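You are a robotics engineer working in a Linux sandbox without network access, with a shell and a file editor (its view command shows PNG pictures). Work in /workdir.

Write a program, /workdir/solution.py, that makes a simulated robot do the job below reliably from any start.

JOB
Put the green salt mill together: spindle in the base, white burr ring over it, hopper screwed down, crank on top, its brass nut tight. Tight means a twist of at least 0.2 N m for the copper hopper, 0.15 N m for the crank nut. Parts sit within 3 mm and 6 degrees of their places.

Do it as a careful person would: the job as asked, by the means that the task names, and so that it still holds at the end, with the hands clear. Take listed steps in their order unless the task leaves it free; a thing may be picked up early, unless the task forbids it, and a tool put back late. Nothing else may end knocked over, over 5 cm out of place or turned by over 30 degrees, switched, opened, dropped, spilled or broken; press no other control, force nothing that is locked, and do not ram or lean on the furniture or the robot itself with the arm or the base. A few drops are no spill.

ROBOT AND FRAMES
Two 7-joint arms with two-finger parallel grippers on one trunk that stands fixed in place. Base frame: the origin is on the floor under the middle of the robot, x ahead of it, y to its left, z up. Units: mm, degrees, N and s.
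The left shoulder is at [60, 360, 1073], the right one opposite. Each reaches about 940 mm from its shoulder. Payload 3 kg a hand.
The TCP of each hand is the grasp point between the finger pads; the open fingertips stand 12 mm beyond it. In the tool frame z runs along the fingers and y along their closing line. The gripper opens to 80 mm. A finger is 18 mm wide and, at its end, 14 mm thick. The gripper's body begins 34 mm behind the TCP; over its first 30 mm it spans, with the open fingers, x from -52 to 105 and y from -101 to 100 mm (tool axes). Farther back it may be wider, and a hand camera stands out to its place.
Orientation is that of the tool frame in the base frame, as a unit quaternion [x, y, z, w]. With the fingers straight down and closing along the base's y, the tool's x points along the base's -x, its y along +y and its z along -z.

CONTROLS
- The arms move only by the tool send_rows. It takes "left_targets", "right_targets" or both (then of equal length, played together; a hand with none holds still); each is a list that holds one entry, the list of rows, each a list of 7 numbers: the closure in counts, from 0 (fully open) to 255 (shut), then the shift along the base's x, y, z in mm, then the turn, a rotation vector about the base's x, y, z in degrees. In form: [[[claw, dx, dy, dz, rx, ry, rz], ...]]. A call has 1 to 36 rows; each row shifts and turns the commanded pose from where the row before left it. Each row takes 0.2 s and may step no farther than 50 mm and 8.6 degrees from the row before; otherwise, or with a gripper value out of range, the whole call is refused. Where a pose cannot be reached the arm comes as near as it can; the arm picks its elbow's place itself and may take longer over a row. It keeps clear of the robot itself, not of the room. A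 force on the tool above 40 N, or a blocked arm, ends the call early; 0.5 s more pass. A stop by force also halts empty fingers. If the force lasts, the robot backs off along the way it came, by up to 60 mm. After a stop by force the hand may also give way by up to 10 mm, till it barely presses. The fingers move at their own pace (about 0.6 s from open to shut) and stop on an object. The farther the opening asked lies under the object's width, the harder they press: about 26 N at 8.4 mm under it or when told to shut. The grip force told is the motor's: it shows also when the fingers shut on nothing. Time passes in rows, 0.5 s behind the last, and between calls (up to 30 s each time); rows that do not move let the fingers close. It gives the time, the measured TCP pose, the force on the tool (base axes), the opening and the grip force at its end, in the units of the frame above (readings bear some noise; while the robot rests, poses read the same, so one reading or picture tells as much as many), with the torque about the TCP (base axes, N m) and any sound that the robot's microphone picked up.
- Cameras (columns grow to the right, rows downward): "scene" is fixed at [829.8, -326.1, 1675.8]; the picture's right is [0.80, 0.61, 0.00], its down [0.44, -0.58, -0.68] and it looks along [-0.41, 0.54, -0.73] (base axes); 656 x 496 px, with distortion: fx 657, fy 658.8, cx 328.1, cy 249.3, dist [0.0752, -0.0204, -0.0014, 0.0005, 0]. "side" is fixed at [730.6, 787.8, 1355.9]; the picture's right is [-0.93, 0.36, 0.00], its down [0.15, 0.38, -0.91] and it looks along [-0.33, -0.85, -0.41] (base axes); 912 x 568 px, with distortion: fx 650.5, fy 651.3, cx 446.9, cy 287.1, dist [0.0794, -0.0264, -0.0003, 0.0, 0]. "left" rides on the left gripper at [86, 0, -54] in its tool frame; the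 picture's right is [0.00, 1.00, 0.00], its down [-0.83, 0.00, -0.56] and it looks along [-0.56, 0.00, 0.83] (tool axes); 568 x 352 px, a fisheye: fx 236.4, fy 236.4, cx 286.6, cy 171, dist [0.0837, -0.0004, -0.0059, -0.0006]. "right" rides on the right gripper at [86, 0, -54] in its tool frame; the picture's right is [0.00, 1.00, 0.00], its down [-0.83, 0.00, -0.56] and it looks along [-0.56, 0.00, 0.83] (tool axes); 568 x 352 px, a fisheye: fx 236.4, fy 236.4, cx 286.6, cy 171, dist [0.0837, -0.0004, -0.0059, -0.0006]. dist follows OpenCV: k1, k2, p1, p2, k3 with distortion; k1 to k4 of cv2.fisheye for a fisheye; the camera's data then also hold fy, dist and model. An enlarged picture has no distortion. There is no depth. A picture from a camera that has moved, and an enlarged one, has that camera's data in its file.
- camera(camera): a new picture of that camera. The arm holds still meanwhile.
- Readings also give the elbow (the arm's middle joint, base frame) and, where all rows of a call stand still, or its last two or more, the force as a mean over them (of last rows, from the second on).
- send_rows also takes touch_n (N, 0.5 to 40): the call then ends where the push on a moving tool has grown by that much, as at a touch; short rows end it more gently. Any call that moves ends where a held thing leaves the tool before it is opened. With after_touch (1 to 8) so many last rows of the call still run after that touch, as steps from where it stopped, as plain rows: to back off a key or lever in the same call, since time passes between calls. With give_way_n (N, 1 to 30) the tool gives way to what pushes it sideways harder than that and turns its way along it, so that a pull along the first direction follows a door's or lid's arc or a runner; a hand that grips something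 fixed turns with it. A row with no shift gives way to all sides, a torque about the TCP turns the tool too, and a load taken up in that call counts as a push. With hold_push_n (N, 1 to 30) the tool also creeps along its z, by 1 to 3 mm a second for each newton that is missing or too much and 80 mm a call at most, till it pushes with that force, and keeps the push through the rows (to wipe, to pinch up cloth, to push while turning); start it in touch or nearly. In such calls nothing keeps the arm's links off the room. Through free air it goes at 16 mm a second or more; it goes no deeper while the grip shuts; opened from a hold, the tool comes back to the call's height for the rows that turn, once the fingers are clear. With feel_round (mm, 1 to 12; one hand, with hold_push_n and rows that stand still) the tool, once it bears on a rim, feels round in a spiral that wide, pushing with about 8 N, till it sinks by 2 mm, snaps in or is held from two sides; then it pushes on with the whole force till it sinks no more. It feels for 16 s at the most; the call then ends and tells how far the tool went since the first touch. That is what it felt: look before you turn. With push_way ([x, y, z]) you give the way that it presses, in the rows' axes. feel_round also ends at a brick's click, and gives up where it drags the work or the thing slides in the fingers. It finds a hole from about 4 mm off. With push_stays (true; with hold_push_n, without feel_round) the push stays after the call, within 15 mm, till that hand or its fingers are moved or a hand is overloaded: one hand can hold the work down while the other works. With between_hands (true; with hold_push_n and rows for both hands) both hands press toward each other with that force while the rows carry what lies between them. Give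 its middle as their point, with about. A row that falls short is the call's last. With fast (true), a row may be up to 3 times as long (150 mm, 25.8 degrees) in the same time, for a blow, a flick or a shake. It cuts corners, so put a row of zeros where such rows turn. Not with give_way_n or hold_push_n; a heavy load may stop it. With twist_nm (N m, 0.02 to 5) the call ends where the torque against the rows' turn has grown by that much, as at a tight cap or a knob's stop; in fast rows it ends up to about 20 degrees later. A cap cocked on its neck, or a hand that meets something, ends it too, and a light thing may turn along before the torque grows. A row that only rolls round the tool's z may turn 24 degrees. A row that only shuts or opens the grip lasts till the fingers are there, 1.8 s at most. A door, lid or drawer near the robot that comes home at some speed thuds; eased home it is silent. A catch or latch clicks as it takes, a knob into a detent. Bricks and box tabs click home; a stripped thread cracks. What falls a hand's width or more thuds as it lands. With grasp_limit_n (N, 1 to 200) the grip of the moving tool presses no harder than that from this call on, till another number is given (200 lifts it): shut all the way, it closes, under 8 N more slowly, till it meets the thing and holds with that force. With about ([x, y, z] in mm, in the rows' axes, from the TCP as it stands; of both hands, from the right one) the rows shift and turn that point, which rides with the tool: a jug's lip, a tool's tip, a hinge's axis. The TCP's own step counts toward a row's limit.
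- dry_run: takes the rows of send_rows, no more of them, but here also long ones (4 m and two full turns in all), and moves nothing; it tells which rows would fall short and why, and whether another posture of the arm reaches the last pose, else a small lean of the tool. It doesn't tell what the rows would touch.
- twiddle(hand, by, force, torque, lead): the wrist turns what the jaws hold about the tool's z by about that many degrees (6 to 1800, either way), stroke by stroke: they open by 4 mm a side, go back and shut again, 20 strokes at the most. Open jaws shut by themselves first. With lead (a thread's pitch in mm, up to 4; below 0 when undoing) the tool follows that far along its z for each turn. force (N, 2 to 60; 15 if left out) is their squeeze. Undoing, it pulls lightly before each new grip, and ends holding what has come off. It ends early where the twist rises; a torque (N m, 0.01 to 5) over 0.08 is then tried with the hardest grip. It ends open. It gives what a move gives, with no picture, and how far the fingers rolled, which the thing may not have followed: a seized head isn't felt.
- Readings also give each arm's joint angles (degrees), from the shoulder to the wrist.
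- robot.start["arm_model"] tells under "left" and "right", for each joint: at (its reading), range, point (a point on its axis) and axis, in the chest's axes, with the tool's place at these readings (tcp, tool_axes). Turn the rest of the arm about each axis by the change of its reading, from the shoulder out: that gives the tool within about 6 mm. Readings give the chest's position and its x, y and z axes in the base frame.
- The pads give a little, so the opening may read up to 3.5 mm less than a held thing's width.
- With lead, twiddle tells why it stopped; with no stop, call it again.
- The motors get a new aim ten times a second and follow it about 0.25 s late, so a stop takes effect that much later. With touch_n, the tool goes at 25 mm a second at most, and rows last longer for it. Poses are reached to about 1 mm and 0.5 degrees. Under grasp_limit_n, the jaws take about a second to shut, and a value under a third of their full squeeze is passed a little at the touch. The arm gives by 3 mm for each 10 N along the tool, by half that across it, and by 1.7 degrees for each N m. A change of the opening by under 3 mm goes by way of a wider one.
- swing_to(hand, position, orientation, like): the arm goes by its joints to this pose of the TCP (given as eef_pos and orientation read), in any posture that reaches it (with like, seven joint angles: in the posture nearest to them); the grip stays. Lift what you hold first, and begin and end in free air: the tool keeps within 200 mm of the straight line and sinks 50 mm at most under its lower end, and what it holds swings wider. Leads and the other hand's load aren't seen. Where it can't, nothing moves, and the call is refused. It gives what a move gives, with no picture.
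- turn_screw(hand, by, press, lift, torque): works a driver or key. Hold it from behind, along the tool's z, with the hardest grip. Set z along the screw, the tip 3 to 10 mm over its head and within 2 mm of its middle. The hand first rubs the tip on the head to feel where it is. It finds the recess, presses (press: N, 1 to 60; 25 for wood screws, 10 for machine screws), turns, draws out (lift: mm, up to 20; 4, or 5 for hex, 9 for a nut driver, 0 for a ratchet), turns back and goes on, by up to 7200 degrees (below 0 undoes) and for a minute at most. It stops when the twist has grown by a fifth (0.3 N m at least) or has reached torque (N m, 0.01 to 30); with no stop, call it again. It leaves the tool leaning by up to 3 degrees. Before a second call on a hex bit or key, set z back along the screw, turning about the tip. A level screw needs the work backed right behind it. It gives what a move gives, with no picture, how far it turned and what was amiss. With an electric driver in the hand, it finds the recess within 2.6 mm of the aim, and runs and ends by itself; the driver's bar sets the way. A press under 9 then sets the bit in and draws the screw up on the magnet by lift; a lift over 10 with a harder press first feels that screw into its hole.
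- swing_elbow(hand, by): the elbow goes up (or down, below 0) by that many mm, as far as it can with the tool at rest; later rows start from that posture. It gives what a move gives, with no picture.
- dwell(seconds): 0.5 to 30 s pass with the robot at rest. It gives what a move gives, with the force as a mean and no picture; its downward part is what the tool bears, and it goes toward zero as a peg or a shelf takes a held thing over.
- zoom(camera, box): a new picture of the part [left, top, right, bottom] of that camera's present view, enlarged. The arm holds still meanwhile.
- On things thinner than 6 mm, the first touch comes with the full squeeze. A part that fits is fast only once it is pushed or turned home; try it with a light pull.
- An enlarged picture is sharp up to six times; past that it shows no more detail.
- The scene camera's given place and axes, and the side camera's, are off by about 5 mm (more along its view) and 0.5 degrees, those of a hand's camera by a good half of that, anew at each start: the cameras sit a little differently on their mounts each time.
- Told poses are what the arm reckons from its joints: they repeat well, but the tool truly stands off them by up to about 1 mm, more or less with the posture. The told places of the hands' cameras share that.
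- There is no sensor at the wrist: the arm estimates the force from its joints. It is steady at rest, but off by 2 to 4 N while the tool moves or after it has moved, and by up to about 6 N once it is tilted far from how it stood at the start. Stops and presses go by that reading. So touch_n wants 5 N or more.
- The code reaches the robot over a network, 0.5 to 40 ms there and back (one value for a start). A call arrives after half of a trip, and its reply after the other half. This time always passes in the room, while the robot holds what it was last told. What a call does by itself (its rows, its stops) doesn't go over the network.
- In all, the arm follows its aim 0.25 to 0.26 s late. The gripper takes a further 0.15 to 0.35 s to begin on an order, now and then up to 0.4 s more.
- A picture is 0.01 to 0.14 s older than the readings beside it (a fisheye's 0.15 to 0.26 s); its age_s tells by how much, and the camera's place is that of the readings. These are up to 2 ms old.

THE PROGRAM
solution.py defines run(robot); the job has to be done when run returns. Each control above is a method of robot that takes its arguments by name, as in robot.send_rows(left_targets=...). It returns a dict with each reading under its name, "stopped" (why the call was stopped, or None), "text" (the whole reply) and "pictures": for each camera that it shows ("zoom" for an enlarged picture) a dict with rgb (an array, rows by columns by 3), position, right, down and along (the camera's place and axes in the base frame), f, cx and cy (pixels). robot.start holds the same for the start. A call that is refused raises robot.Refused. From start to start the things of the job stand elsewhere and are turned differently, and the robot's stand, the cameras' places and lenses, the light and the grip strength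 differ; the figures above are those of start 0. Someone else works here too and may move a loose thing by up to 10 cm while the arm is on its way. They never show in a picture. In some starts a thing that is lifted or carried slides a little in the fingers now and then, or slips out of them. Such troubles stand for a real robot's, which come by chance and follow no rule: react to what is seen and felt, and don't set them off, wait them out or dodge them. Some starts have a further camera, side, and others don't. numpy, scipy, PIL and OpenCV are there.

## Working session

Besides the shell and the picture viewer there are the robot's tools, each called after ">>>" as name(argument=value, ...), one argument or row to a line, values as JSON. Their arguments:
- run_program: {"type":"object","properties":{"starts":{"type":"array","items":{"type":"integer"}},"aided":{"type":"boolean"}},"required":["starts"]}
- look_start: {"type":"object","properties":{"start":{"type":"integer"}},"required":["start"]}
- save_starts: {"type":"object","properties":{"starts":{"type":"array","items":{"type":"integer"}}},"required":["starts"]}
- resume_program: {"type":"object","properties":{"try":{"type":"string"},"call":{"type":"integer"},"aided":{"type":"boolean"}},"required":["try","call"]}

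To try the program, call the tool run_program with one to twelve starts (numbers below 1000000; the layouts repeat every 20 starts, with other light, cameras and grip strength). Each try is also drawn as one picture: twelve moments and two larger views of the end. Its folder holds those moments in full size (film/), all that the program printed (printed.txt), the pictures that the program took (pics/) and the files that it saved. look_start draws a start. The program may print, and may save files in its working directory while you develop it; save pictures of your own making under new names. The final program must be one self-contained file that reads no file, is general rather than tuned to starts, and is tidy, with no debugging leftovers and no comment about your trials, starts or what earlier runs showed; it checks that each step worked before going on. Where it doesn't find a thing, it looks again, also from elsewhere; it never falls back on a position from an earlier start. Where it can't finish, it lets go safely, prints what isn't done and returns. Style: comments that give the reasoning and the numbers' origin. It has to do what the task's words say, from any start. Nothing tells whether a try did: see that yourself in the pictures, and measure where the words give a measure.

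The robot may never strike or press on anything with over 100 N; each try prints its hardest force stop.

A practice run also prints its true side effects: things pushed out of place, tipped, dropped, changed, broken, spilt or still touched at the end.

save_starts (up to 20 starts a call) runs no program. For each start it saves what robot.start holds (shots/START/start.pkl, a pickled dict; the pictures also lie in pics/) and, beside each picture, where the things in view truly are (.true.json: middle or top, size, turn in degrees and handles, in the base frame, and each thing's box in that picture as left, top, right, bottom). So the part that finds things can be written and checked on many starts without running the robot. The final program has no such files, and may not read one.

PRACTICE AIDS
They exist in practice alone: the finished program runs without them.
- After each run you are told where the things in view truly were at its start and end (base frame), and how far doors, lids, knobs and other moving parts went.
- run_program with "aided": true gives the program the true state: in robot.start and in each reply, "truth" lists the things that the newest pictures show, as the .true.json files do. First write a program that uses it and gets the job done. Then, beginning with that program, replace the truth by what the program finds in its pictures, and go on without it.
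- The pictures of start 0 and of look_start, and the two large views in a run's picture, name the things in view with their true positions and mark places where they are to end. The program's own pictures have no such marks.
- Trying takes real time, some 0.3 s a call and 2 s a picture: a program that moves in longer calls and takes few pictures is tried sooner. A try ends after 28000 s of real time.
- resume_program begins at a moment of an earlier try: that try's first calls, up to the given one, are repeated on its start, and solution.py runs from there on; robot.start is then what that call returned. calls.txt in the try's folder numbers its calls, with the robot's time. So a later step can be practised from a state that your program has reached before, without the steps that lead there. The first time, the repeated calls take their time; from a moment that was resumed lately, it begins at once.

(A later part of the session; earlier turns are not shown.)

```bash
cd /workdir && cat src/4_arm.py src/5_table.py
```

```text
# ---------------------------------------------------------------------------
# Moving
# ---------------------------------------------------------------------------

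DOWN = np.diag([-1.0, 1.0, -1.0])     # fingers down, closing along the base's y
SHUT = 255
PARK = np.array([330, 500])           # where the left hand waits; the right one opposite


class Trouble(Exception):
    """A step did not go as planned."""


class Lost(Trouble):
    """A thing was not seen from any lookout."""


def facing(yaw, tilt=0.0):
    """Fingers down, turned by yaw; with tilt they point ahead, the camera passing under."""
    return turn(EZ * yaw) @ DOWN @ turn(-EY * tilt)


def closure_for(width):
    return int(round(SHUT * (1 - min(width, 80) / 80)))


def opening_for(part, skew=0.0):
    """8 mm to spare on each side, also for 18 mm wide fingers that stand askew to the part."""
    skew = np.radians(abs(skew))
    return (part.width + 18 * np.sin(skew)) / np.cos(skew) + 16


def skew_of(pose, hand):
    return 90 - angle_between(pose.axis, hand.R[:, 1])


def squared(pose, hand):
    """The pose that the closing pads give a part: its axis square to their closing line."""
    way = unit(np.cross(hand.R[:, 1], pose.axis))
    return pose.turned(way * skew_of(pose, hand), hand(EZ * PAD_MIDDLE))


def room_for(hand, opening, cloud):
    """The least gap between a cloud of points and a hand on its way straight down to that pose."""
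    return gap(BODY + fingers(opening), [hand.shifted(EZ * up) for up in range(0, 200, 20)], cloud)


def straightened(hand):
    return Pose(hand.p, swing(hand.axis, -EZ) @ hand.R)


def wrist_of(hand):
    return hand(-210 * EZ)


class Arm:
    def __init__(self, robot, name, readings):
        self.robot, self.name, self.readings = robot, name, readings
        self.side = 1 if name == "left" else -1
        first_joint = robot.start["arm_model"][name]["point"][0]
        self.shoulder = np.array(readings["chest position"]) + first_joint
        self.fisheye = View(robot.start["pictures"][name])
        self.aim = self.pose          # the commanded pose, which rows start from
        self.closure = 0
        self.part = self.held = None  # what it holds, and that part's pose in the tool frame
        self.misses = 0               # insertions tried with this grip
        self.beyond = []              # goals that it has fallen short of
        self.told_mount = self.mount = self.pose.inverse() @ self.fisheye.camera
        self.at_rest = False

    @property
    def pose(self):
        return Pose(self.readings[self.name + "_eef_pos"],
                    Rotation.from_quat(self.readings[self.name + "_orientation"]).as_matrix())

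    @property
    def width(self):
        return self.readings[self.name + "_width"]

    @property
    def force(self):
        return np.array(self.readings[self.name + "_wrist_force"])

    @property
    def torque(self):
        return np.array(self.readings[self.name + "_ft_torque"])

    def call(self, control, **arguments):
        reply = getattr(self.robot, control)(**arguments)
        self.readings.update(reply)
        self.at_rest = False
        return reply

    def rest(self, seconds=0.8):
        """A picture is up to 0.26 s older than its pose, so the arm must have settled."""
        if not self.at_rest:
            self.call("dwell", seconds=seconds)
            self.at_rest = True

    def easy_yaw(self, point):
        """The yaw at which the last joint is in the middle of its range (+-164) there."""
        return bearing(np.asarray(point) - self.shoulder) - 45 * self.side

    def yaw_of(self, pose):
        """A pose's turn about its own axis, counted so as not to pass the joint's stop."""
        middle = self.easy_yaw(pose.p)
        return middle + wrap(bearing(-straightened(pose).R[:, 0]) - middle)

    def effort(self, hand):
        """A cost that grows towards the last joint's stop and the end of the arm's reach."""
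        roll = abs(self.yaw_of(hand) - self.easy_yaw(hand.p))
        stretch = apart(self.shoulder, wrist_of(hand))
        if roll > 155 or stretch > 830 or apart(wrist_of(hand), PARK * (1, -self.side)) < 280:
            return np.inf
        return (roll / 100) ** 3 + max(0, stretch - 550) / 40

    def rows_to(self, start, goal, step, turn_step=8.0, eased=False):
        yaws = self.yaw_of(start), self.yaw_of(goal)
        leans = turn_of(swing(-EZ, start.axis)), turn_of(swing(-EZ, goal.axis))

        def axes_at(shares):
            return [turn((1 - s) * leans[0] + s * leans[1])
                    @ facing((1 - s) * yaws[0] + s * yaws[1]) for s in shares]

        probes = axes_at(np.linspace(0, 1, 9))
        degrees = 8 * max(np.linalg.norm(turn_of(b @ a.T)) for a, b in zip(probes, probes[1:]))
        n = int(np.ceil(max(1, distance(start, goal) / step, degrees / turn_step)))
        # Half steps at both ends ease the hand in and out of the move.
        shares = np.r_[0, (np.arange(n) + 0.5) / n, 1] if eased else np.linspace(0, 1, n + 1)
        axes = axes_at(shares)
        return [[self.closure, *(goal.p - start.p) * (shares[k + 1] - shares[k]),
                 *turn_of(axes[k + 1] @ axes[k].T)] for k in range(len(shares) - 1)]

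    def is_at(self, goal, mm):
        return distance(self.pose, goal) < mm and turn_between(self.pose, goal) < 0.6 * mm

    def play(self, rows, **options):
        """Send rows; returns why they were stopped, or None."""
        for k in range(0, len(rows), 36):
            batch = [[float(v) for v in row] for row in rows[k:k + 36]]
            reply = self.call("send_rows", **{self.name + "_targets": [batch]}, **options)
            stopped = reply["stopped"]
            for row in batch:
                self.aim = Pose(self.aim.p + row[1:4], turn(row[4:]) @ self.aim.R)
            # Over many rows the commanded pose drifts from this reckoning of it.
            if stopped or not self.is_at(self.aim, 1.5):
                self.aim = self.pose
            if self.has_dropped():
                raise Trouble(f"the {self.part.name} slipped out of the fingers")
            if stopped:
                return stopped
        return None

    def can_reach(self, *goals):
        if any(apart(goal.p, old.p) < 40 and turn_between(goal, old) < 25
               for goal in goals for old in self.beyond):
            return False
        rows, start = [], self.aim
        for goal in goals:
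            rows, start = rows + self.rows_to(start, goal, 400, 45), goal
        try:
            reply = self.robot.dry_run(**{self.name + "_targets": [np.array(rows).tolist()]})
        except self.robot.Refused:
            return False
        return "fall short" not in reply["text"]

    def still(self, n=1):
        return [[self.closure, 0, 0, 0, 0, 0, 0]] * n

    def move(self, goal, step=35.0, turn_step=8.0, **options):
        return self.play(self.rows_to(self.aim, goal, step, turn_step), **options)

    def go(self, *goals, step=35.0):
        """Move through free air; being stopped or falling short is trouble."""
        rows, start = [], self.aim
        for goal in goals:
            rows, start = rows + self.rows_to(start, goal, step, eased=True), goal
        stopped = self.play(rows + self.still())
        if not stopped and not self.is_at(start, 2):
            stopped = self.play(self.rows_to(self.aim, start, 10) + self.still())
        if stopped:
            raise Trouble(f"the {self.name} arm was stopped: {stopped}")
        if not self.is_at(start, 6):
            self.beyond.append(start)
            raise Trouble(f"the {self.name} arm fell short of its goal")

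    def feel_to(self, goal, force=10, step=5.0):
        """Move slowly; a touch ends the move. Returns how far short of the goal it is."""
        self.move(goal, step, turn_step=3, touch_n=force)
        return distance(self.pose, goal)

    def creep(self, goal):
        if distance(goal, self.aim) > 0.1 or turn_between(goal, self.aim) > 0.1:
            stopped = self.move(goal, 5, turn_step=3, touch_n=10)
            if stopped and not self.is_at(goal, 3):
                raise Trouble(f"the {self.name} hand did not get through: {stopped}")
            if not self.is_at(goal, 6):
                self.beyond.append(goal)
                raise Trouble(f"the {self.name} arm fell short of its goal")

    def settle_at(self, goal, tolerance=0.4):
        """The joints stick about 0.5 mm off their aim; come again until it is less."""
        for _ in range(4):
            self.rest()
            error = goal.p - self.pose.p
            if np.linalg.norm(error[:2]) < tolerance and abs(error[2]) < 1:
                return
            lean = turn_of(goal.R @ self.pose.R.T)
            if np.linalg.norm(error) > 0.9 or np.linalg.norm(lean) > 0.4:
                self.aim = self.pose
            self.play(self.rows_to(self.aim, goal.shifted(3 * EZ), 5)
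                      + self.rows_to(goal.shifted(3 * EZ), goal, 1.5))
        self.rest()

    def unwind(self):
        """At its stop the last joint pushes the elbow down, and from there little is in reach."""
        roll = self.side * (self.readings[self.name + "_joint angles"][6] + 45)  # -45: its middle
        if abs(roll) > 160:
            self.play([[self.closure, 0, 0, 0, *self.aim.axis * roll / 24]] * 24)
            self.call("swing_elbow", hand=self.name, by=300)
            self.aim = self.pose

    def open_to(self, width):
        self.closure = closure_for(width)
        self.play(self.still(2))

    def shut(self, force=200):
        self.closure = SHUT
        self.play(self.still(3), grasp_limit_n=force)

    def let_go(self):
        self.open_to(opening_for(self.part))
        self.part = None

    def grips(self, part):
        """Whether the fingers are shut on something as wide as the part (they read a bit less)."""
        return self.closure == SHUT and -4 < self.width - part.width < 3.5

    def has_dropped(self):
        return self.part is not None and self.closure == SHUT and self.width < 0.4 * self.part.width

    def zoom(self, middle, half):
        """An enlarged picture of the hand's camera, half pixels to each side of middle."""
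        self.rest()
        size = np.array(self.fisheye.rgb.shape[1::-1])
        half = float(np.clip(half, 30, size.min() / 2 - 1))
        middle = np.clip(middle, half, size - half)
        box = [int(round(v)) for v in (*(middle - half), *(middle + half))]
        view = View(self.robot.zoom(camera=self.name, box=box)["pictures"]["zoom"])
        # The camera's axes are told with one more digit than the tool's.
        view.tool = Pose(self.pose.p, view.camera.R @ self.told_mount.R.T)
        view.camera = view.tool @ self.mount
        view.hand = [(Shape(boxes=PALM + fingers(self.width)), view.tool)]
        if self.part:
            view.hand.append((self.part.shape, view.tool @ self.held))
        return view

    def look(self, point, radius):
        """An enlarged picture of what lies within radius mm of a point."""
        self.rest()
        self.fisheye.camera = self.pose @ self.mount
        return self.zoom(self.fisheye.project(point), radius * self.fisheye.scale(point))

    def calibrate(self):
        """The camera sits some 3 mm and 0.3 degrees off its told pose; the pads show by how much.

        Of its turns, only the roll looks different from a shift.
        """
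        for width in (80, 60, 40):
            self.open_to(width)
            view = self.look(self.pose.p, 62)
            camera = view.camera
            freedoms = [Freedom(camera.axis, 1.2, camera.p)] + shifts(8, 8, 13, axes=camera.R)
            seen, score = fit(pad_edges(self.width), view.tool, view, freedoms)
            if score > 0.6:
                self.mount = seen.inverse() @ camera
                return
        raise Trouble(f"the {self.name} camera does not make out its own fingers")


# ---------------------------------------------------------------------------
# Keeping track of what stands where
# ---------------------------------------------------------------------------

def table_grid(view, middle, radius, step):
    """Places step mm apart round the middle, at its height, that the view shows."""
    ticks = np.arange(-radius, radius, step)
    places = middle + np.array(np.meshgrid(ticks, ticks, [0])).reshape(3, -1).T
    ahead = (places - view.camera.p) @ view.camera.axis > 50
    return places[ahead & view.contains(view.project(places))]


def has_tint(part, pose, view):
    """Against the table, colours vary little with the light; strong ones vary most."""
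    return part.tint is None or (np.linalg.norm(tint_of(part.shape, pose, view) - part.tint)
                                 < 0.17 + 0.25 * np.linalg.norm(part.tint))


class Table:
    """The things as last seen. The mill is the base with what has been fixed to it for good."""

    def __init__(self):
        self.mill = Part("mill", BASE, GREEN)
        self.middle = None      # where the mill was last seen, at the height of the table
        self.places = {}        # poses of the mill and of the loose parts
        self.riders = {}        # poses, from the mill's middle, of the parts that are on it
        self.ground = None      # a grid of places 5 mm apart on the table's plane
        self.bare = False       # those that have been seen as white and blank
        self.bumps = []         # poses of the hand in which a grasp has failed

    @property
    def level(self):
        return self.middle[2]

    def note(self, part, pose):
        self.places[part] = pose
        if part is self.mill:
            self.middle = pose.p

    def chart(self, view):
        if self.ground is None:
            ticks = np.arange(-400, 401, 5)
            self.ground = self.middle + np.stack(np.meshgrid(ticks, ticks, [0]), -1).reshape(-1, 3)
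        blank = view.around(view.bareness(), self.ground, 3) > 0.93
        hand, tool = view.hand[0]
        self.bare |= blank & ~hand.hides(tool.inverse()(self.ground), tool.inverse()(view.camera.p))

    def bare_room(self):
        """For each place of the ground: how far the bare table top reaches round it.

        The top is the blank patch that surrounds the mill; an edge parts it from the floor.
        """
        side = round(np.sqrt(len(self.ground)))
        _, patches = cv2.connectedComponents(np.uint8(self.bare.reshape(side, side)), None, 4)
        near = self.bare & (np.linalg.norm(self.ground - self.middle, axis=1) < 150)
        top = np.bincount(patches.ravel()[near], minlength=2)[1:].argmax() + 1
        return 5 * cv2.distanceTransform(np.uint8(patches == top), cv2.DIST_L2, 3)

    def fix(self, part):
        """From now on the part counts as a piece of the mill's own shape."""
        del self.riders[part], self.places[self.mill]
        self.mill = Part("mill", self.mill.shape.topped(part.shape, part.seat), None)
        self.note(self.mill, Pose(self.middle))

    def pose_of(self, part):
        return self.places.get(part) or Pose(self.middle) @ self.riders[part]

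    def things(self, but=None):
        parts = [*self.places, *(self.riders if self.mill in self.places else ())]
        return [(part.shape, self.pose_of(part)) for part in parts if part is not but]

    def cloud(self, but=None):
        clouds = [pose(shape.cloud) for shape, pose in self.things(but)]
        return np.vstack([np.zeros((0, 3)), *clouds])

    def mill_cloud(self, radius, but=None):
        cloud = self.cloud(but)
        return cloud[np.hypot(*(cloud - self.middle)[:, :2].T) < radius]

    def fit(self, part, guess, view, freedoms, step, shape=None):
        view.blockers = view.hand + self.things(but=part)
        return fit(shape or part.shape, guess, view, freedoms, step)

    def dropped(self, part, pose):
        """The pose straight down on the table."""
        return pose.shifted(EZ * (self.level - pose(part.shape.cloud)[:, 2].min()))

    def locate(self, part, guess, view, span, rise=0):
        """Fit a thing that has come to rest on the table, up to span mm from the guess."""
        lean = angle_between(guess.axis, EZ)
        topple = min((abs(tilt) - lean for tilt in (0, *part.fallen)), key=abs)
        guess = guess.turned(unit(np.cross(EZ, guess.axis)) * topple, guess(part.middle))
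        guess = self.dropped(part, guess)
        freedoms = shifts(span, span, rise)
        if not part.round or abs(guess.axis[2]) < 0.9:
            freedoms.insert(0, Freedom(EZ, 75 * span / part.radius, guess(part.middle)))
        step = np.clip(2.5 / view.scale(guess.p), 1, 2)
        return self.fit(part, guess, view, freedoms, step)

    def recognise(self, part, guess, view, span):
        """The same, for a thing that may not be there at all."""
        pose, _ = self.locate(part, guess, view, span)
        return pose, match(part.shape, pose, view, both_ways=True)

    def in_sight(self, part, pose, view):
        view.blockers = view.hand + self.things(but=part)
        unhindered, _ = part.shape.edges(pose, view.camera.p)
        return len(view.edges_of(part.shape, pose)[0]) > 0.6 * len(unhindered)

    def review(self, view):
        """Check off all that the view should show, and forget what is no longer there."""
        for part in [part for part, pose in self.places.items() if self.in_sight(part, pose, view)]:
            pose, score = self.locate(part, self.places.pop(part), view, 6)
            if score > part.sure - 0.1:
                self.note(part, pose)

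    def unexplained(self, view):
        """The view's roughness with all known things wiped out."""
        rough = view.roughness()
        for shape, pose in self.things() + view.hand[1:]:
            points = pose(shape.cloud)
            if ((points - view.camera.p) @ view.camera.axis).min() > 20:
                hull = cv2.convexHull(view.project(points).astype(np.int32))
                cv2.fillPoly(rough, [hull], 0)
                cv2.polylines(rough, [hull], True, 0, 9)
        return rough

    def candidates(self, part, views, tilts):
        """(score, pose), best first, where the views may show the part at one of those tilts."""
        found = []
        for view, tilt in itertools.product(views, tilts):
            # Only places on the table with unexplained edges near them are tried.
            step = min(part.radius / 5, 4 if part.round and tilt % 180 == 0 else 5)
            places = table_grid(view, self.middle, 450, step)
            if len(places):
                middles = places + part.resting(tilt)(part.middle)
                places = places[(view.around(self.unexplained(view), middles, 8) > 0.04)
                                & (view.around(view.paleness(), places, part.radius) > 0.15)]
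            for guess in spots(part, tilt, view, places, step, 10):
                if has_tint(part, guess, view) and self.in_sight(part, guess, view):
                    found.append(self.recognise(part, guess, view, step)[::-1])
        found.sort(key=lambda candidate: -candidate[0])
        return [(score, pose) for k, (score, pose) in enumerate(found) if score > part.sure - 0.1
                and all(apart(pose.p, better.p) > 10 for _, better in found[:k])]

    def identify(self, part, guess, view):
        """From afar a short part looks much the same however it rests; a closer view tells."""
        readings = [self.recognise(part, guess, view, 5)]
        if part.fallen and (readings[0][1] < 0.8 or guess.axis[2] < 0.9):
            step = max(1.2, part.radius / 15)
            places = table_grid(view, np.r_[guess(part.middle)[:2], self.level], 12 * step, step)
            readings += [self.recognise(part, pose, view, 2 * step) for tilt in (0, *part.fallen)
                         for pose in spots(part, tilt, view, places, step, 2)]
            best, _ = max(readings, key=lambda reading: reading[1])
            readings.append(self.recognise(part, part.reversed(best), view, 4))
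        readings.sort(key=lambda reading: (reading[0].axis[2] < 0.9, -reading[1]))
        return plainest(readings)

    def spot_base(self, view):
        """Find the base on a table of unknown height; its size tells how far off it is."""
        best = self.mill.sure, None
        for level in range(720, 1100, 40):
            places = table_grid(view, np.array([550.0, 0, level]), 550, 8)
            for guess in spots(self.mill, 0, view, places, 8, 2):
                if has_tint(self.mill, guess, view) and self.in_sight(self.mill, guess, view):
                    along = Freedom(guess.p - view.camera.p, 30)
                    pose, score = fit(BASE, guess, view, [along] + shifts(5, 5), 3)
                    best = max(best, (score, pose), key=lambda candidate: candidate[0])
        if best[1]:
            self.note(self.mill, best[1])

    def clutter(self, view, rough, points):
        """How much the view shows under those points that is no part, such as a plate's rim.

        Within the hand's span of the parts, other things are flat: a plate is 25 mm high.
        """
        points = points[points[:, 2] < self.level + 28] * (1, 1, 0) + EZ * self.level
        if not len(points):
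            return 0.0
        return float(sample(rough, view.project([points + z * EZ for z in (0, 7, 14, 21)])).mean())
```

```bash
cd /workdir && sed -n 1,400p src/6_job.py
```

```text
# ---------------------------------------------------------------------------
# The job
# ---------------------------------------------------------------------------

ATTEMPTS = 12
CLEARANCE = 30      # under a carried part, which may slide by half of that in the fingers
HOVER = 230         # TCP over the table when the hand is empty; the finished mill is 179 tall
# Where a part is tried, in its play: ahead, which is along the camera's view, and aside.
PROBES = ((0, 0), (1, 0), (-1, 0), (0, 1), (0, -1), (2, 0), (-2, 0))
# Where the hand looks from: x, y from the mill and the hand's yaw.
LOOKOUTS = ((-150, 0, 0), (0, 130, 0), (0, -130, 0), (-200, 200, 0), (-200, -200, 0),
            (60, 0, 0), (0, 200, -90), (0, -200, 90))


class Job:
    def __init__(self, robot):
        self.robot = robot
        readings = dict(robot.start)
        self.arms = [Arm(robot, name, readings) for name in ("left", "right")]
        self.table = Table()
        self.active = None      # the arm that is out over the table
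        self.done = []

    # ----- getting about -----

    def other(self, arm):
        return self.arms[arm is self.arms[0]]

    def stretch(self, arm, *points):
        return max(apart(arm.shoulder, point) for point in points)

    def safe_height(self, arm, *poses):
        """The TCP's height at which the hand and its load pass over all parts."""
        points = corners(BODY + fingers(80))
        if arm.part:
            points = np.vstack([points, arm.held(arm.part.shape.cloud)])
        hang = max(-(points @ pose.R[2]).min() for pose in poses)
        # While a tilted hand turns, the ends of its palm dip.
        dip = 100 * np.sin(np.radians(max(angle_between(pose.axis, -EZ) for pose in poses))) - 20
        height = self.table.cloud()[:, 2].max(initial=self.table.level + hopper.height) + CLEARANCE
        height += max(hang, dip)
        return height if arm.part else max(height, self.table.level + HOVER)

    def rise(self, arm, height=None):
        height = height or self.safe_height(arm, arm.aim)
        if arm.aim.p[2] < height - 2:
            arm.go(raised(arm.aim, height), step=5 if arm.part else 18)

    def park(self, arm):
        goal = Pose((*PARK * (1, arm.side), self.table.level + 310), DOWN)
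        if distance(arm.aim, goal) > 20:
            self.rise(arm)
            arm.go(goal)

    def take_turn(self, arm):
        if arm is not self.active:
            self.park(self.other(arm))
            self.active = arm

    def travel(self, arm, goal):
        """Up, across and gently down to the goal."""
        if apart(arm.aim.p, goal.p) > 10 or turn_between(arm.aim, goal) > 8:
            height = self.safe_height(arm, arm.aim, goal)
            self.rise(arm, height)
            arm.go(raised(goal, height), step=20 if arm.part else 35)
        if goal.p[2] > arm.aim.p[2] + 10:
            arm.go(goal, step=18)
        arm.creep(goal)

    # ----- finding things -----

    def missing(self):
        table = self.table
        at_hand = [*table.places, *table.riders, *self.done, *(arm.part for arm in self.arms)]
        return [part for part in (table.mill, hopper, block, crank, ring, spindle, nut)
                if part not in at_hand]

    def find_base(self):
        """The table's height is unknown so far, so the arms look from as high as they start."""
        table = self.table
        views = [View(picture) for picture in self.robot.start["pictures"].values()]
        for view in sorted(views, key=lambda view: view.model != "fisheye"):
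            if table.middle is None:
                table.spot_base(view)
        for arm, x in itertools.product(self.arms, (550, 700, 400)):
            if table.middle is None:
                arm.go(Pose((x, 190 * arm.side, 1280), DOWN))
                arm.rest()
                for camera in (arm.name, "scene"):
                    table.spot_base(View(self.robot.camera(camera=camera)["pictures"][camera]))
        if table.middle is None:
            raise Trouble("the base is nowhere to be seen")

    def find_level(self):
        """The base's size, seen from close by, tells the table's height."""
        table = self.table
        for arm in filter(None, itertools.starmap(self.go_to_lookout, LOOKOUTS)):
            view = arm.look(table.middle + EZ * 30, 90)
            freedoms = [Freedom(table.middle - view.camera.p, 35)] + shifts(22, 22)
            pose, score = table.fit(table.mill, Pose(table.middle), view, freedoms, 2.5)
            if score > table.mill.sure:
                table.note(table.mill, pose)
                return
            # Someone may have moved it meanwhile.
            table.spot_base(arm.look(table.middle, 220))
        raise Trouble("the base cannot be made out from close by")

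    def go_to_lookout(self, x, y, yaw):
        goal = Pose(self.table.middle + (x, y, 340), facing(yaw))
        for arm in sorted(self.arms, key=lambda arm: (not arm.part, self.stretch(arm, goal.p))):
            if np.isfinite(arm.effort(goal)):
                self.take_turn(arm)
                if arm.can_reach(goal):
                    self.travel(arm, goal)
                    return arm
        return None

    def search(self, arm, views):
        """Look in the views for all that is missing: standing first, then fallen over."""
        table = self.table
        for view in views if not arm.part else ():
            table.chart(view)
        for fallen in (False, True):
            for part in self.missing():
                tilts = part.fallen if fallen else (0,)
                for score, pose in table.candidates(part, views, tilts)[:3]:
                    if score < 0.8 or fallen:
                        view = arm.look(pose(part.middle), part.radius + 45)
                        pose, score = table.identify(part, pose, view)
                    if score > part.sure:
                        table.note(part, pose)
                        break

    def survey(self, needed):
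        """Go from lookout to lookout until no part of the mill is missing."""
        for lookout in LOOKOUTS:
            arm = {*self.missing()} - {block} and self.go_to_lookout(*lookout)
            if arm:
                views = [arm.zoom(arm.fisheye.centre + (shift, -10), 100) for shift in (-72, 72)]
                self.search(arm, views)
        for part in (self.table.mill, needed):
            if part in self.missing():
                raise Lost(f"the {part.name} is nowhere to be seen")

    def look_round(self, arm, point):
        """Bring all within 170 mm up to date: someone may have moved things meanwhile."""
        view = arm.look(point, 170)
        self.table.review(view)
        self.search(arm, [view])
        return view

    # ----- picking up -----

    def grasps(self, part, pose):
        """Poses of the hand round the part, each with a cost for being unusual."""
        ways = [(yaw, 0) for yaw in range(0, 360, 15)]
        if abs(pose.axis[2]) < 0.9:
            # Beside a tall thing the long palm may only find room askew; the pads then turn a
            # slender part straight, whereas a squat one could end up between them end to end.
            skews = (0, -25, 25, -50, 50) if part is spindle else (0, -15, 15)
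            ways = [(bearing(pose.axis) + back + skew, abs(skew) / 2) for back in (0, 180)
                    for skew in skews]
        grips = [grip if pose.axis[2] > -0.5 else part.height - grip for grip in part.grips]
        holds = [(EZ * grip, yaw, cost + 1.5 * rank)
                 for rank, grip in enumerate(grips) for yaw, cost in ways]
        if part is crank:
            # By its knob it is only stood up or taken to a better place.
            holds = [((KNOB_X, 0, 29), yaw, cost) for yaw, cost in ways]
        if part is crank and pose.axis[2] > 0.9:
            # With its arm away from the camera, the camera sees the mill past it.
            holds += [(EZ * part.grips[0], bearing(pose.R[:, 0]) + off, cost) for off, cost in
                      ((0, 0), (20, 7), (-20, 7), (180, 15), (160, 22), (200, 22))]
        tilts = (0, -15, 15, -30, 27, -42, -50)
        if part is ring:
            # Only a hand tilted by 42 degrees passes the spindle and takes the ring right down.
            # If it lies, the camera must look into it: only the bore tells its ends apart.
            tilts = (-42, 0, -20, 20) if abs(pose.axis[2]) > 0.9 else (0, -15, 15, 27)
        tips, floor = corners(fingers(part.width)), pose(part.shape.cloud)[:, 2].min()
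        for (grip, yaw, cost), tilt in itertools.product(holds, tilts):
            hand = Pose(pose(grip), facing(yaw, tilt)) @ Pose(-EZ * PAD_MIDDLE)
            yield hand.shifted(EZ * max(0, floor + 1.6 - hand(tips)[:, 2].min())), cost

    def plan_grasp(self, part, view=None):
        """The arm and pose with most room round the hand; if possible, one that suits the mill."""
        table = self.table
        pose, others = table.pose_of(part), table.cloud(but=part)
        own, rough = pose(part.shape.cloud), view and table.unexplained(view)
        plans = []
        for hand, cost in self.grasps(part, pose):
            skew, gripped = skew_of(pose, hand), squared(pose, hand)
            opening, held = opening_for(part, skew), hand.inverse() @ gripped
            room = min(room_for(hand, opening, others), 2 * gap(BODY, [hand], own),
                       hand(corners(BODY))[:, 2].min() - table.level)
            if room < 2.5 or (abs(skew) > 20 and gap([part.box], [gripped], others) == 0):
                continue
            cost += 90 / room + angle_between(held.axis, -EZ) / 4
            cost += 70 * sum(apart(hand.p, bump.p) < 15 and abs(hand.R[:, 1] @ bump.R[:, 1]) > 0.85
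                             for bump in table.bumps)
            if view:
                cost += 60 * sum(table.clutter(view, rough, hand(points))
                                 for points in low_points(opening))
            if not self.landing(part, held, 0, table.mill_cloud(56, but=part)):
                cost += 80 + 2 * self.rest_for(part, held)[0]
            for arm in self.arms:
                effort = arm.effort(hand) + max(0, self.stretch(arm, table.middle) - 550) / 40
                if view:
                    effort += min(turn_between(arm.aim, hand) / 30, 1.5)
                if np.isfinite(effort):
                    plans.append((cost + effort + (arm is not self.active), arm, hand, held))
        reachable = []
        for cost, arm, hand, held in sorted(plans, key=lambda plan: plan[0])[:60]:
            if len(reachable) > 12 or (reachable and cost > reachable[0][0] + 60):
                break
            self.take_turn(arm)
            if arm.can_reach(self.hover_for(hand), hand):
                if self.plan_placing(arm, part, held):
                    return arm, hand
                reachable.append((cost, arm, hand))
        if not reachable:
            table.places.pop(part, None)
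            raise Trouble(f"no hand gets at the {part.name}")
        self.take_turn(reachable[0][1])
        return reachable[0][1:]

    def hover_for(self, hand):
        """Above a grasp. A hand that points ahead would look past the part: it hangs straight."""
        hand = Pose((*hand.p[:2], self.table.level + HOVER), hand.R)
        return straightened(hand) if hand.R[2, 0] < 0 else hand

    def hover_over(self, part):
        """Come above the part, as often as it takes for the plan to suit what is seen there."""
        table = self.table
        for _ in range(4):
            self.survey(part)
            arm, hand = self.plan_grasp(part)
            arm.open_to(80)
            self.travel(arm, self.hover_for(hand))
            expected = table.places[part](part.middle)
            view = self.look_round(arm, expected)
            seen = part in table.places and table.mill in table.places
            if seen and apart(table.places[part](part.middle), expected) < 30:
                return self.plan_grasp(part, view)
        raise Trouble(f"the {part.name} is never where it was seen")

    def see_loose(self, arm, part):
        """The last look is from just above the part, where the camera is most exact."""
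        pose = self.table.places.pop(part)
        view = arm.look(pose(part.middle), part.radius + 8)
        pose, score = self.table.locate(part, pose, view, 6, rise=1.5)
        if 180 in part.fallen:
            other_way, other_score = self.table.locate(part, part.reversed(pose), view, 3, rise=1)
            if other_score > max(score, part.sure):
                self.table.places[part] = other_way
                raise Trouble(f"the {part.name} rests the other way round")
        if score < part.sure - 0.1:
            self.table.bumps.append(arm.pose)
            raise Trouble(f"the {part.name} is no longer there")
        self.table.places[part] = pose
        return pose

    def pick(self, part):
        arm, hand = self.hover_over(part)
        pose = self.table.places[part]
        self.travel(arm, raised(hand, pose(part.shape.cloud)[:, 2].max() + 35))
        self.take(arm, part, self.see_loose(arm, part) @ pose.inverse() @ hand)

    def take(self, arm, part, hand):
        pose = self.table.pose_of(part)
        arm.open_to(opening_for(part, skew_of(pose, hand)))
        above = raised(hand, pose(part.shape.cloud)[:, 2].max() + 18)
        arm.creep(above)
        arm.settle_at(above)
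        # The fingertips end so close to the table that they must arrive very slowly.
        for goal, step in (hand.shifted(EZ * 3), 4), (hand, 1):
            if arm.feel_to(goal, force=7, step=step) > 3.5:
                self.table.bumps.append(hand)
                raise Trouble(f"the hand stopped short of the {part.name}")
        arm.shut()
        self.table.places.pop(part, None)
        if not arm.grips(part):
            self.table.bumps.append(hand)
            raise Trouble(f"the fingers did not get hold of the {part.name}")
        self.table.riders.pop(part, None)
        arm.part, arm.held, arm.misses = part, arm.pose.inverse() @ squared(pose, arm.pose), 0
        arm.creep(arm.aim.shifted(EZ * 15))

    # ----- putting down -----

    def rest_for(self, part, held):
        """(cost, pose) of the best way to leave a held part on the table, as far as the hand tilts.

        That is upright, else on its side, and the spindle on its side rather than on its pin.
        The last few degrees it topples by itself, but past 110 degrees the nut falls on its head.
        """
        rests = [(np.inf, None)]
        for tilt in range(-60, 61):
            pose = self.table.dropped(part, Pose(R=facing(0, tilt) @ held.R))
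            hand = (pose @ held.inverse()).shifted(-EZ * self.table.level)
            if hand(corners(BODY))[:, 2].min() > 4 and hand(corners(fingers(0)))[:, 2].min() > -1:
                lean = angle_between(pose.axis, EZ)
                on_side = abs(lean - (spindle.fallen[0] if part is spindle else 87))
                cost = min(lean + 50 * (part is spindle), 25 + on_side + 2 * max(0, lean - 100))
                rests.append((cost, pose))
        return min(rests, key=lambda rest: rest[0])

    def landing(self, part, held, yaw, others):
        """The part's pose when it bears on the mill, and the room round the hand then; or None."""
        table = self.table
        pose = Pose(table.middle + EZ * part.lands, turn(EZ * yaw))
        hand = pose @ held.inverse()
        if apart(hand.p, pose.p) > 30 or not self.lookout_for(part, held, pose):
            return None
        if wrist_of(hand)[2] < table.level + 130:
            return None     # the wrist's housing stands out by about that much
        if part is hopper and held.axis[0] > 0.7:
            return None     # right under the camera, it would hide the mill
        if part is ring:
            # The fingers stop at the pocket's rim; by then the ring must be well inside it.
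            short = max(0, table.level + 69.5 - hand(corners(fingers(part.width)))[:, 2].min())
            pose, hand = pose.shifted(EZ * short), hand.shifted(EZ * short)
            if short > 10.5:
                return None
        room = min(gap(BODY, [hand.shifted(EZ * up) for up in range(0, 100, 20)], others),
                   hand(corners(BODY))[:, 2].min() - table.level - 20)
        return (pose, room) if room > 1.5 else None

    def plan_placing(self, arm, part, held):
        """How the part is best turned on the mill, given its pose in the hand."""
        plans, others = [], self.table.cloud(but=part)
        for yaw in range(0, 360, 15):
            hand = Pose(self.table.middle, turn(EZ * yaw)) @ held.inverse()
            roll = abs(arm.yaw_of(hand) - arm.easy_yaw(hand.p))
            # The crank turns by up to 30 degrees more to suit the hexagon.
            most = 120 if part is crank else 155
            landing = roll < most and self.landing(part, held, yaw, others)
            if landing:
                pose, room = landing
                stretch = self.stretch(arm, wrist_of(hand))
                cost = 30 / room + (roll / 70) ** 2 + max(0, stretch - 620) / 50
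                if part is crank and nut in self.table.places:
                    # The knob must not stand over the hand's way to the nut.
                    cost += max(0, 220 - apart(pose(EX * KNOB_X), self.table.places[nut].p)) / 10
                plans.append((cost, pose))
        for _, pose in sorted(plans, key=lambda plan: plan[0])[:10]:
            if arm.can_reach(self.lookout_for(part, held, pose), pose @ held.inverse()):
                return pose
        return None

    def lookout_for(self, part, held, pose):
        """The hand's pose with the part clear above the mill and the camera able to see both.

        The picture reaches 40 degrees up and down; a tilted hand backs off to keep the mill in it.
        """
        table = self.table
        hand = raised(pose, table.mill_cloud(95)[:, 2].max() + CLEARANCE) @ held.inverse()
        if part is crank and held.R[0, 0] > 0:
            # Its arm lies under the camera, which must look past it at the spindle.
            hand = hand @ Pose(EY * (25 if held.R[1, 0] > -0.15 else -25))
        target = table.middle + EZ * 0.7 * table.mill.height
        for back in range(45, 230, 4):
            lookout = hand.shifted(-back * hand.axis * (1, 1, 0))
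            camera = lookout @ self.arms[0].told_mount
            if angle_between(camera.axis, target - camera.p) < 36:
                return lookout
        return None

    def see_held(self, arm):
        """A part may have slid or turned between the pads."""
        part = arm.part
        view = arm.look((arm.pose @ arm.held)(part.middle), part.radius + 12)
        guess, closing, pads = view.tool @ arm.held, view.tool.R[:, 1], view.tool(EZ * PAD_MIDDLE)
        axes = np.c_[np.cross(closing, guess.axis), closing, guess.axis]
        view.blockers = view.hand[:1]

        def spin(pose, span):
            return [] if part.round else [Freedom(pose.axis, span, pose.p)]

        def slid(pitch, across, along, skew=0.7):
            # Its weight can only draw it downward.
            pose = guess.shifted(-0.6 * (along - 1) * guess.axis)
            freedoms = [Freedom(closing, pitch, pads), Freedom(axes[:, 0], skew, pads)]
            freedoms += shifts(across, 1, along, axes=axes)
            pose, _ = fit(part.shape, pose, view, spin(pose, 14) + freedoms, 1.0)
            freedoms = [Freedom(closing, min(pitch, 2), pads),
                        Freedom(axes[:, 0], min(skew, 2), pads)]
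            freedoms += spin(pose, 3) + shifts(0.6, 0.6, 0.6, axes=axes)
            return fit(part.shape, pose, view, freedoms, 0.7)

        reach = 5 if part is crank else min(0.6 * part.height, 18)
        pose, score = plainest([slid(8 if part is crank else 0.5, 0.6, 1), slid(20, 0.6, reach)])
        if score < part.sure + 0.1:
            # The pads do not always square a short part that they took askew.
            pose, score = plainest([(pose, score), slid(12, 2, 4, 15), slid(30, 8, reach)])
        if score < part.sure:
            raise Trouble(f"the {part.name} cannot be made out in the hand")
        arm.held = view.tool.inverse() @ pose

    def see_mill(self, arm):
        """Measure the mill from close by; returns whether it is there."""
        table, mill = self.table, self.table.mill
```

```bash
cd /workdir && sed -n 400,770p src/6_job.py
```

```text
        table, mill = self.table, self.table.mill
        view = arm.look(table.middle + EZ * mill.height * 0.7, 75)
        pose, score = table.locate(mill, table.places[mill], view, 6, rise=3)
        if score < mill.sure + 0.15:
            pose, score = plainest([(pose, score), table.locate(mill, pose, view, 30, rise=1)])
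        if score < mill.sure:
            del table.places[mill]
            self.look_round(arm, table.middle)
            return False
        table.note(mill, pose)
        return True

    def see_spindle_end(self, arm):
        guess = Pose(self.table.middle + EZ * spindle.seat)
        view = arm.look(guess(EZ * 106), 16)
        freedoms = [Freedom(EZ, 30, guess.p)] + shifts(2, 2, 0.5)
        pose, score = self.table.fit(spindle, guess, view, freedoms, 0.25, SPINDLE_END)
        if score < spindle.sure and arm.part is crank:
            raise Trouble("the spindle's hexagon cannot be made out")
        # Seen from the side, the thread's outline is ragged; for the nut the mill's axis will do.
        return guess if score < spindle.sure else pose

    def line_up(self, arm):
        """Bring the held part over the mill; returns the pose in which it will land."""
        part, table, pose = arm.part, self.table, None
        for _ in range(6):
            if table.mill not in table.places:
                self.survey(table.mill)
                self.take_turn(arm)
            pose = pose or self.plan_placing(arm, part, arm.held)
            if not pose:
                arm.misses += 3
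                raise Trouble(f"as it is held, the {part.name} cannot be brought to the mill")
            self.travel(arm, self.lookout_for(part, arm.held, pose))
            self.see_held(arm)
            yaw, shift = bearing(pose.R[:, 0]), 0
            there = self.see_mill(arm)
            if there and part in (crank, nut):
                end = self.see_spindle_end(arm)
                shift = end.p - EZ * spindle.seat - table.middle
                if part is crank:
                    yaw += wrap(bearing(end.R[:, 0]) - yaw, 60)
            landing = there and self.landing(part, arm.held, yaw, table.cloud())
            pose = landing and landing[0].shifted(shift)
            # A large correction would bring errors of the arm's own with it: look again from there.
            better = pose and self.lookout_for(part, arm.held, pose)
            if not better:
                pose = None
            elif distance(better, arm.pose) < 7 and turn_between(better, arm.pose) < 8:
                return pose
        raise Trouble(f"the {part.name} cannot be lined up with the mill")

    def insert(self, arm):
        part = arm.part
        arm.misses += 1
        pose = self.line_up(arm)
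        goal = pose @ arm.held.inverse()
        entry = EZ * (self.table.level + part.entry - pose.p[2])
        arm.creep(raised(goal.shifted(entry), arm.aim.p[2]))
        arm.creep(goal.shifted(entry))
        closing = goal.R[:, 1]
        for ahead, aside in PROBES:
            probe = goal.shifted(part.play * (ahead * np.cross(closing, EZ) + aside * closing))
            arm.creep(probe.shifted(entry))
            arm.settle_at(probe.shifted(entry))
            # Sliding down a chamfer can take more than the lightest touch.
            for force in (6, 12):
                arm.feel_to(probe.shifted(-EZ * (0 if part is ring else 4)), force, step=1.5)
                arm.rest()
                high = arm.pose.p[2] - goal.p[2]
                if high < 2.2:
                    arm.let_go()
                    self.table.riders[part] = Pose(EZ * part.lands, pose.R)
                    return
            entry = EZ * (high + 3)
            arm.creep(probe.shifted(entry))
        raise Trouble(f"the {part.name} caught {high:.0f} mm above its place")

    def put_down(self, arm):
        """Leave the held part on a bare spot with room round it, to take it anew or for good."""
        part, table = arm.part, self.table
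        with contextlib.suppress(Trouble):
            self.see_held(arm)
        others, opening, bare = table.cloud(), opening_for(part), table.bare_room()
        rest = self.rest_for(part, arm.held)[1] or table.dropped(part, arm.pose @ arm.held)
        rest = rest.shifted(-rest(part.middle) * (1, 1, 0))
        places = table.ground.reshape(*bare.shape, 3)[::5, ::5][bare[::5, ::5] > 20]
        plans = []
        for place, yaw in itertools.product(places, range(0, 360, 30)):
            pose = Pose(place * (1, 1, 0), turn(EZ * yaw)) @ rest
            hand = pose @ arm.held.inverse()
            # A part on its side may roll a little, so it needs bare table all round.
            under = np.vstack([pose(corners([part.box])), hand(corners(fingers(opening)[::2]))])
            margin = sample(bare, (under - table.ground[0])[None, :, :2] / 5).min()
            cost = arm.effort(hand) + apart(place, table.middle) / 60
            if margin > 5 and cost < 12:
                plans.append((cost + 150 / min(margin, 50), pose, hand))
        best = np.inf, None
        for cost, pose, hand in sorted(plans, key=lambda plan: plan[0])[:400]:
            room = min(gap([part.box], [pose], others), room_for(hand, opening, others))
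            next_grasp, _ = next(self.grasps(part, pose))
            cost += 400 / (1 + min(room, room_for(next_grasp, opening, others)))
            if room > 5 and cost < best[0]:
                if arm.can_reach(raised(hand, self.safe_height(arm, arm.aim, hand)), hand):
                    best = cost, hand
        hand = best[1]
        if not hand:
            raise Trouble(f"there is no place to put the {part.name} down")
        self.travel(arm, raised(hand, self.safe_height(arm, hand)))
        # It may hang lower than it did, so any touch near the table will do.
        if arm.feel_to(hand.shifted(-EZ * 10), force=8, step=3) > 35:
            table.bare &= np.linalg.norm((table.ground - hand.p)[:, :2], axis=1) > 40
            raise Trouble(f"the {part.name} met something on its way down")
        table.note(part, table.dropped(part, arm.pose @ arm.held))
        arm.let_go()

    # ----- checking and tightening -----

    def see_crank(self, arm):
        """How the crank is turned on the mill; under a loose nut it sags by up to 6 degrees."""
        table = self.table
        hub = table.pose_of(crank).p
        view = arm.look(hub + EZ * 15, 105)
        pose, _ = table.fit(crank, Pose(hub, turn(EY * 4)), view, [Freedom(EZ, 180, hub)], 2)
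        freedoms = [Freedom(pose.R[:, 1], 6, hub), Freedom(EZ, 4, hub)] + shifts(0.6, 0.6, 1)
        pose, score = table.fit(crank, pose, view, freedoms, 1)
        table.riders[crank] = Pose(hub - table.middle, pose.R)
        return score > crank.sure

    def see_rider(self, arm, part):
        """The pose, from the mill's middle, of a part on it (on the axis, else askew); or None."""
        table, shape, sure = self.table, part.shape, part.sure
        guess = Pose(table.middle + EZ * (part.seat + 5))
        if part is crank:
            # The dark hub hardly shows against the hopper's inside, but its arm vouches for it.
            sure -= 0.15 if self.see_crank(arm) else 0
            shape, guess.R = HUB, table.riders[crank].R
        middle = shape.cloud.mean(0)
        radius = np.linalg.norm(shape.cloud - middle, axis=1).max()
        view = arm.look(guess(middle), radius + 12)
        pose, score = table.fit(part, guess, view, shifts(1.5, 1.5, 8), 0.8, shape)
        if score < sure + 0.05:
            freedoms = [Freedom(way, 24, guess(middle)) for way in (EX, EY)] + shifts(4, 4, 12)
            step = max(radius / 11, 1.5)
            askew = table.fit(part, guess.shifted(EZ * 5), view, freedoms, step, shape)
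            pose, score = plainest([(pose, score), askew])
        if score < sure:
            return None
        table.riders[part] = Pose(-table.middle) @ pose
        return table.riders[part]

    def over_mill(self, turned):
        """Bring an empty hand above the mill, which it measures; returns that arm."""
        for _ in range(4):
            self.survey(self.table.mill)
            arm = self.active
            if not arm or self.stretch(arm, self.table.middle) > 780:
                arm = min(self.arms, key=lambda arm: self.stretch(arm, self.table.middle))
            self.take_turn(arm)
            easy = arm.easy_yaw(self.table.middle)
            yaw = np.clip(arm.yaw_of(arm.aim) + turned, easy - 130, easy + 130)
            self.travel(arm, Pose(self.table.middle + EZ * HOVER, facing(yaw)))
            if self.see_mill(arm):
                return arm
        raise Trouble("the mill is never where it was seen")

    def check_seat(self, part, highest):
        """Make sure that it is straight on the mill and no higher; returns the arm above it.

        The job allows 3 mm and 6 degrees; the crank sags that much until the nut is tight.
        """
        for turned in (0, 70, -140):
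            arm = self.over_mill(turned)
            pose = self.see_rider(arm, part)
            if pose:
                break
        else:
            del self.table.riders[part]
            raise Trouble(f"the {part.name} is not on the mill")
        off = np.linalg.norm(pose.p - EZ * np.clip(pose.p[2], part.seat, highest))
        lean = angle_between(pose.axis, EZ)
        if off > 3 or lean > (13 if part is crank else 6):
            # Once its thread has caught, it would take the whole mill along.
            if pose.p[2] > part.lands - 1.5:
                self.lift_off(part)
            raise Trouble(f"the {part.name} sat {off:.1f} mm and {lean:.0f} degrees off")
        return arm

    def lift_off(self, part):
        arm, hand = self.plan_grasp(part)
        self.travel(arm, raised(hand, self.table.level + HOVER))
        self.take(arm, part, hand)

    def screw_down(self, arm, part, grip, pitch, torque):
        """Turn the part until it stops on its seat; the TCP stays grip mm above its foot."""
        arm.open_to(opening_for(part))
        left = self.table.riders[part].p[2] - part.seat
        # The first stroke is of 180 degrees; begun here, it ends far from the last joint's stop.
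        wound_back = facing(arm.easy_yaw(self.table.middle) + 100)
        for _ in range(6):
            hand = Pose(self.table.pose_of(part).p + EZ * grip, wound_back)
            arm.creep(hand)
            arm.settle_at(hand)
            reply = arm.call("twiddle", hand=arm.name, by=1080, force=15, torque=torque, lead=pitch)
            arm.aim, arm.closure = arm.pose, closure_for(arm.width)
            if not self.see_rider(arm, part):
                raise Trouble(f"the {part.name} cannot be made out on the mill")
            before, left = left, self.table.riders[part].p[2] - part.seat
            # A whole call takes it down by 3 mm or more; its height is seen to about 1 mm.
            stuck = before - left < 1
            if left < 2.5 and (stuck or "stopped:" in reply["text"]):
                return
            if stuck:
                break
        raise Trouble(f"the {part.name} stays {left:.1f} mm above its seat")

    def roll_tight(self, arm, part, degrees):
        """Turn on clockwise with the hardest grip, yielding after every 20 degrees or less."""
        yaw = arm.easy_yaw(arm.aim.p) + degrees / 2 if degrees > 30 else arm.yaw_of(arm.aim)
        arm.go(Pose(arm.aim.p, facing(yaw)))
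        arm.shut()
        if not arm.grips(part):
            raise Trouble(f"the fingers did not get hold of the {part.name}")
        for turned in np.linspace(0, degrees, 2 + degrees // 21)[1:]:
            arm.move(Pose(arm.aim.p, facing(yaw - turned)), turn_step=min(7, degrees / 4))
            yield
        arm.open_to(opening_for(part))

    def tighten_hopper(self):
        """The heavy base slips on the table only at 0.35 N m, which sets the torque."""
        arm = self.check_seat(hopper, hopper.lands + 1)
        # Gripping its top 15 mm keeps the palm off the spindle's tip.
        self.screw_down(arm, hopper, 70, 2.0, 0.3)
        list(self.roll_tight(arm, hopper, 8))

    def block_crank(self, arm):
        """Hold level fingers in the knob's way, or spindle and crank would turn with the nut."""
        middle = self.table.middle
        for off, opening in itertools.product((50, 40, 60, 30, 70), (0, 54)):
            # Straight from the shoulder the wrist would come too near it.
            way = bearing(arm.shoulder - middle) - arm.side * off
            stop = Pose(middle + 82 * heading(way) + EZ * 161, facing(way + 180, 90))
            way_in = [stop.shifted(out * heading(way)) for out in (0, 12, 24, 36, 48)]
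            above = stop.shifted(80 * heading(way) + EZ * 75)
            room = gap(fingers(opening), way_in, self.table.cloud())
            if room > 5 and arm.can_reach(above, way_in[-1], stop):
                arm.open_to(opening)
                arm.go(above, way_in[-1], step=25)
                arm.creep(stop)
                arm.open_to(min(opening, 28))
                return heading(way - 90)
        raise Trouble(f"the {arm.name} hand cannot reach the crank's knob")

    def unblock_crank(self, arm):
        if abs(arm.aim.axis[2]) < 0.1 and not arm.part:
            arm.open_to(arm.width + 20 * (arm.width > 10))
            arm.go(arm.aim.shifted(-70 * arm.aim.axis), step=15)
            self.park(arm)

    def tighten_nut(self):
        arm = self.check_seat(nut, nut.lands + 1)
        if not self.see_crank(arm):
            raise Trouble("the crank cannot be made out")
        helper = self.other(arm)
        push = self.block_crank(helper)
        self.screw_down(arm, nut, 14, 1.0, 0.25)
        # The nut tightens over a further third of a turn, until the pads slip at 0.2 N m or more.
        # The knob's push on the other hand peaks at each slip and tells that twist to 0.05 N m.
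        for _ in range(3):
            pushes = [helper.force @ push for _ in self.roll_tight(arm, nut, 240)]
            arm.rest(2)
            twist = (np.mean(sorted(pushes)[-3:]) - helper.force @ push) * KNOB_X / 1000
            if twist > 0.2:
                break
        if twist < 0.12:
            raise Trouble(f"the nut takes a twist of only {twist:.2f} N m")
        self.unblock_crank(helper)

    # ----- the whole -----

    def recover(self):
        """After trouble: find out what the hands still hold, and take them up out of the way."""
        for arm in self.arms:
            arm.rest()
            arm.aim = arm.pose
            if arm.has_dropped():
                if apart(arm.pose.p, self.table.middle) < 40:
                    self.table.riders[arm.part] = Pose(EZ * arm.part.lands)
                else:
                    self.table.places[arm.part] = self.table.dropped(arm.part, arm.pose @ arm.held)
                arm.part = None
            self.unblock_crank(arm)
            if not arm.part and arm.closure == SHUT:
                arm.open_to(arm.width + 14)
        for arm in self.arms:
            try:
                self.rise(arm)
            except Trouble:
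                if arm.has_dropped():
                    raise
                # A tilted hand may not get as high as one that hangs straight.
                arm.go(raised(straightened(arm.pose), self.table.level + HOVER), step=10)
            arm.unwind()

    def mount(self, part):
        attempts = ATTEMPTS
        while attempts > 0:
            try:
                if attempts < ATTEMPTS:
                    self.recover()
                if self.active.part and self.active.misses >= 3:
                    self.put_down(self.active)
                if part not in self.table.riders:
                    if not self.active.part:
                        self.pick(part)
                    self.insert(self.active)
                if part is hopper:
                    self.tighten_hopper()
                if part is nut:
                    self.tighten_nut()
                self.check_seat(part, part.seat)
                if part in (ring, hopper):
                    self.table.fix(part)
                self.done.append(part)
                return
            except (Trouble, self.robot.Refused) as trouble:
                print(f"{part.name}: {trouble}")
                # A search from all lookouts is long; the one place that it leaves out is the mill.
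                lost = isinstance(trouble, Lost)
                attempts -= ATTEMPTS // 2 if lost else 1
                if lost and part in self.missing():
                    self.table.riders[part] = Pose(EZ * part.lands)
        raise Trouble(f"the {part.name} could not be mounted")

    def withdraw(self):
        """Put down what is still held and take the hands clear."""
        for _ in range(3) if self.table.middle is not None else ():
            try:
                self.recover()
                for arm in sorted(self.arms, key=lambda arm: not arm.part):
                    if arm.part:
                        self.put_down(arm)
                    self.park(arm)
                return
            except (Trouble, self.robot.Refused) as trouble:
                print(f"While withdrawing: {trouble}")


def run(robot):
    job = Job(robot)
    try:
        job.find_base()
        for arm in job.arms:
            arm.calibrate()
        job.find_level()
        for part in PARTS:
            job.mount(part)
        print("The mill is together.")
    except (Trouble, robot.Refused) as trouble:
        undone = ", ".join(part.name for part in PARTS if part not in job.done)
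        print(f"Gave up: {trouble}. Not done: {undone}.")
    job.withdraw()
```

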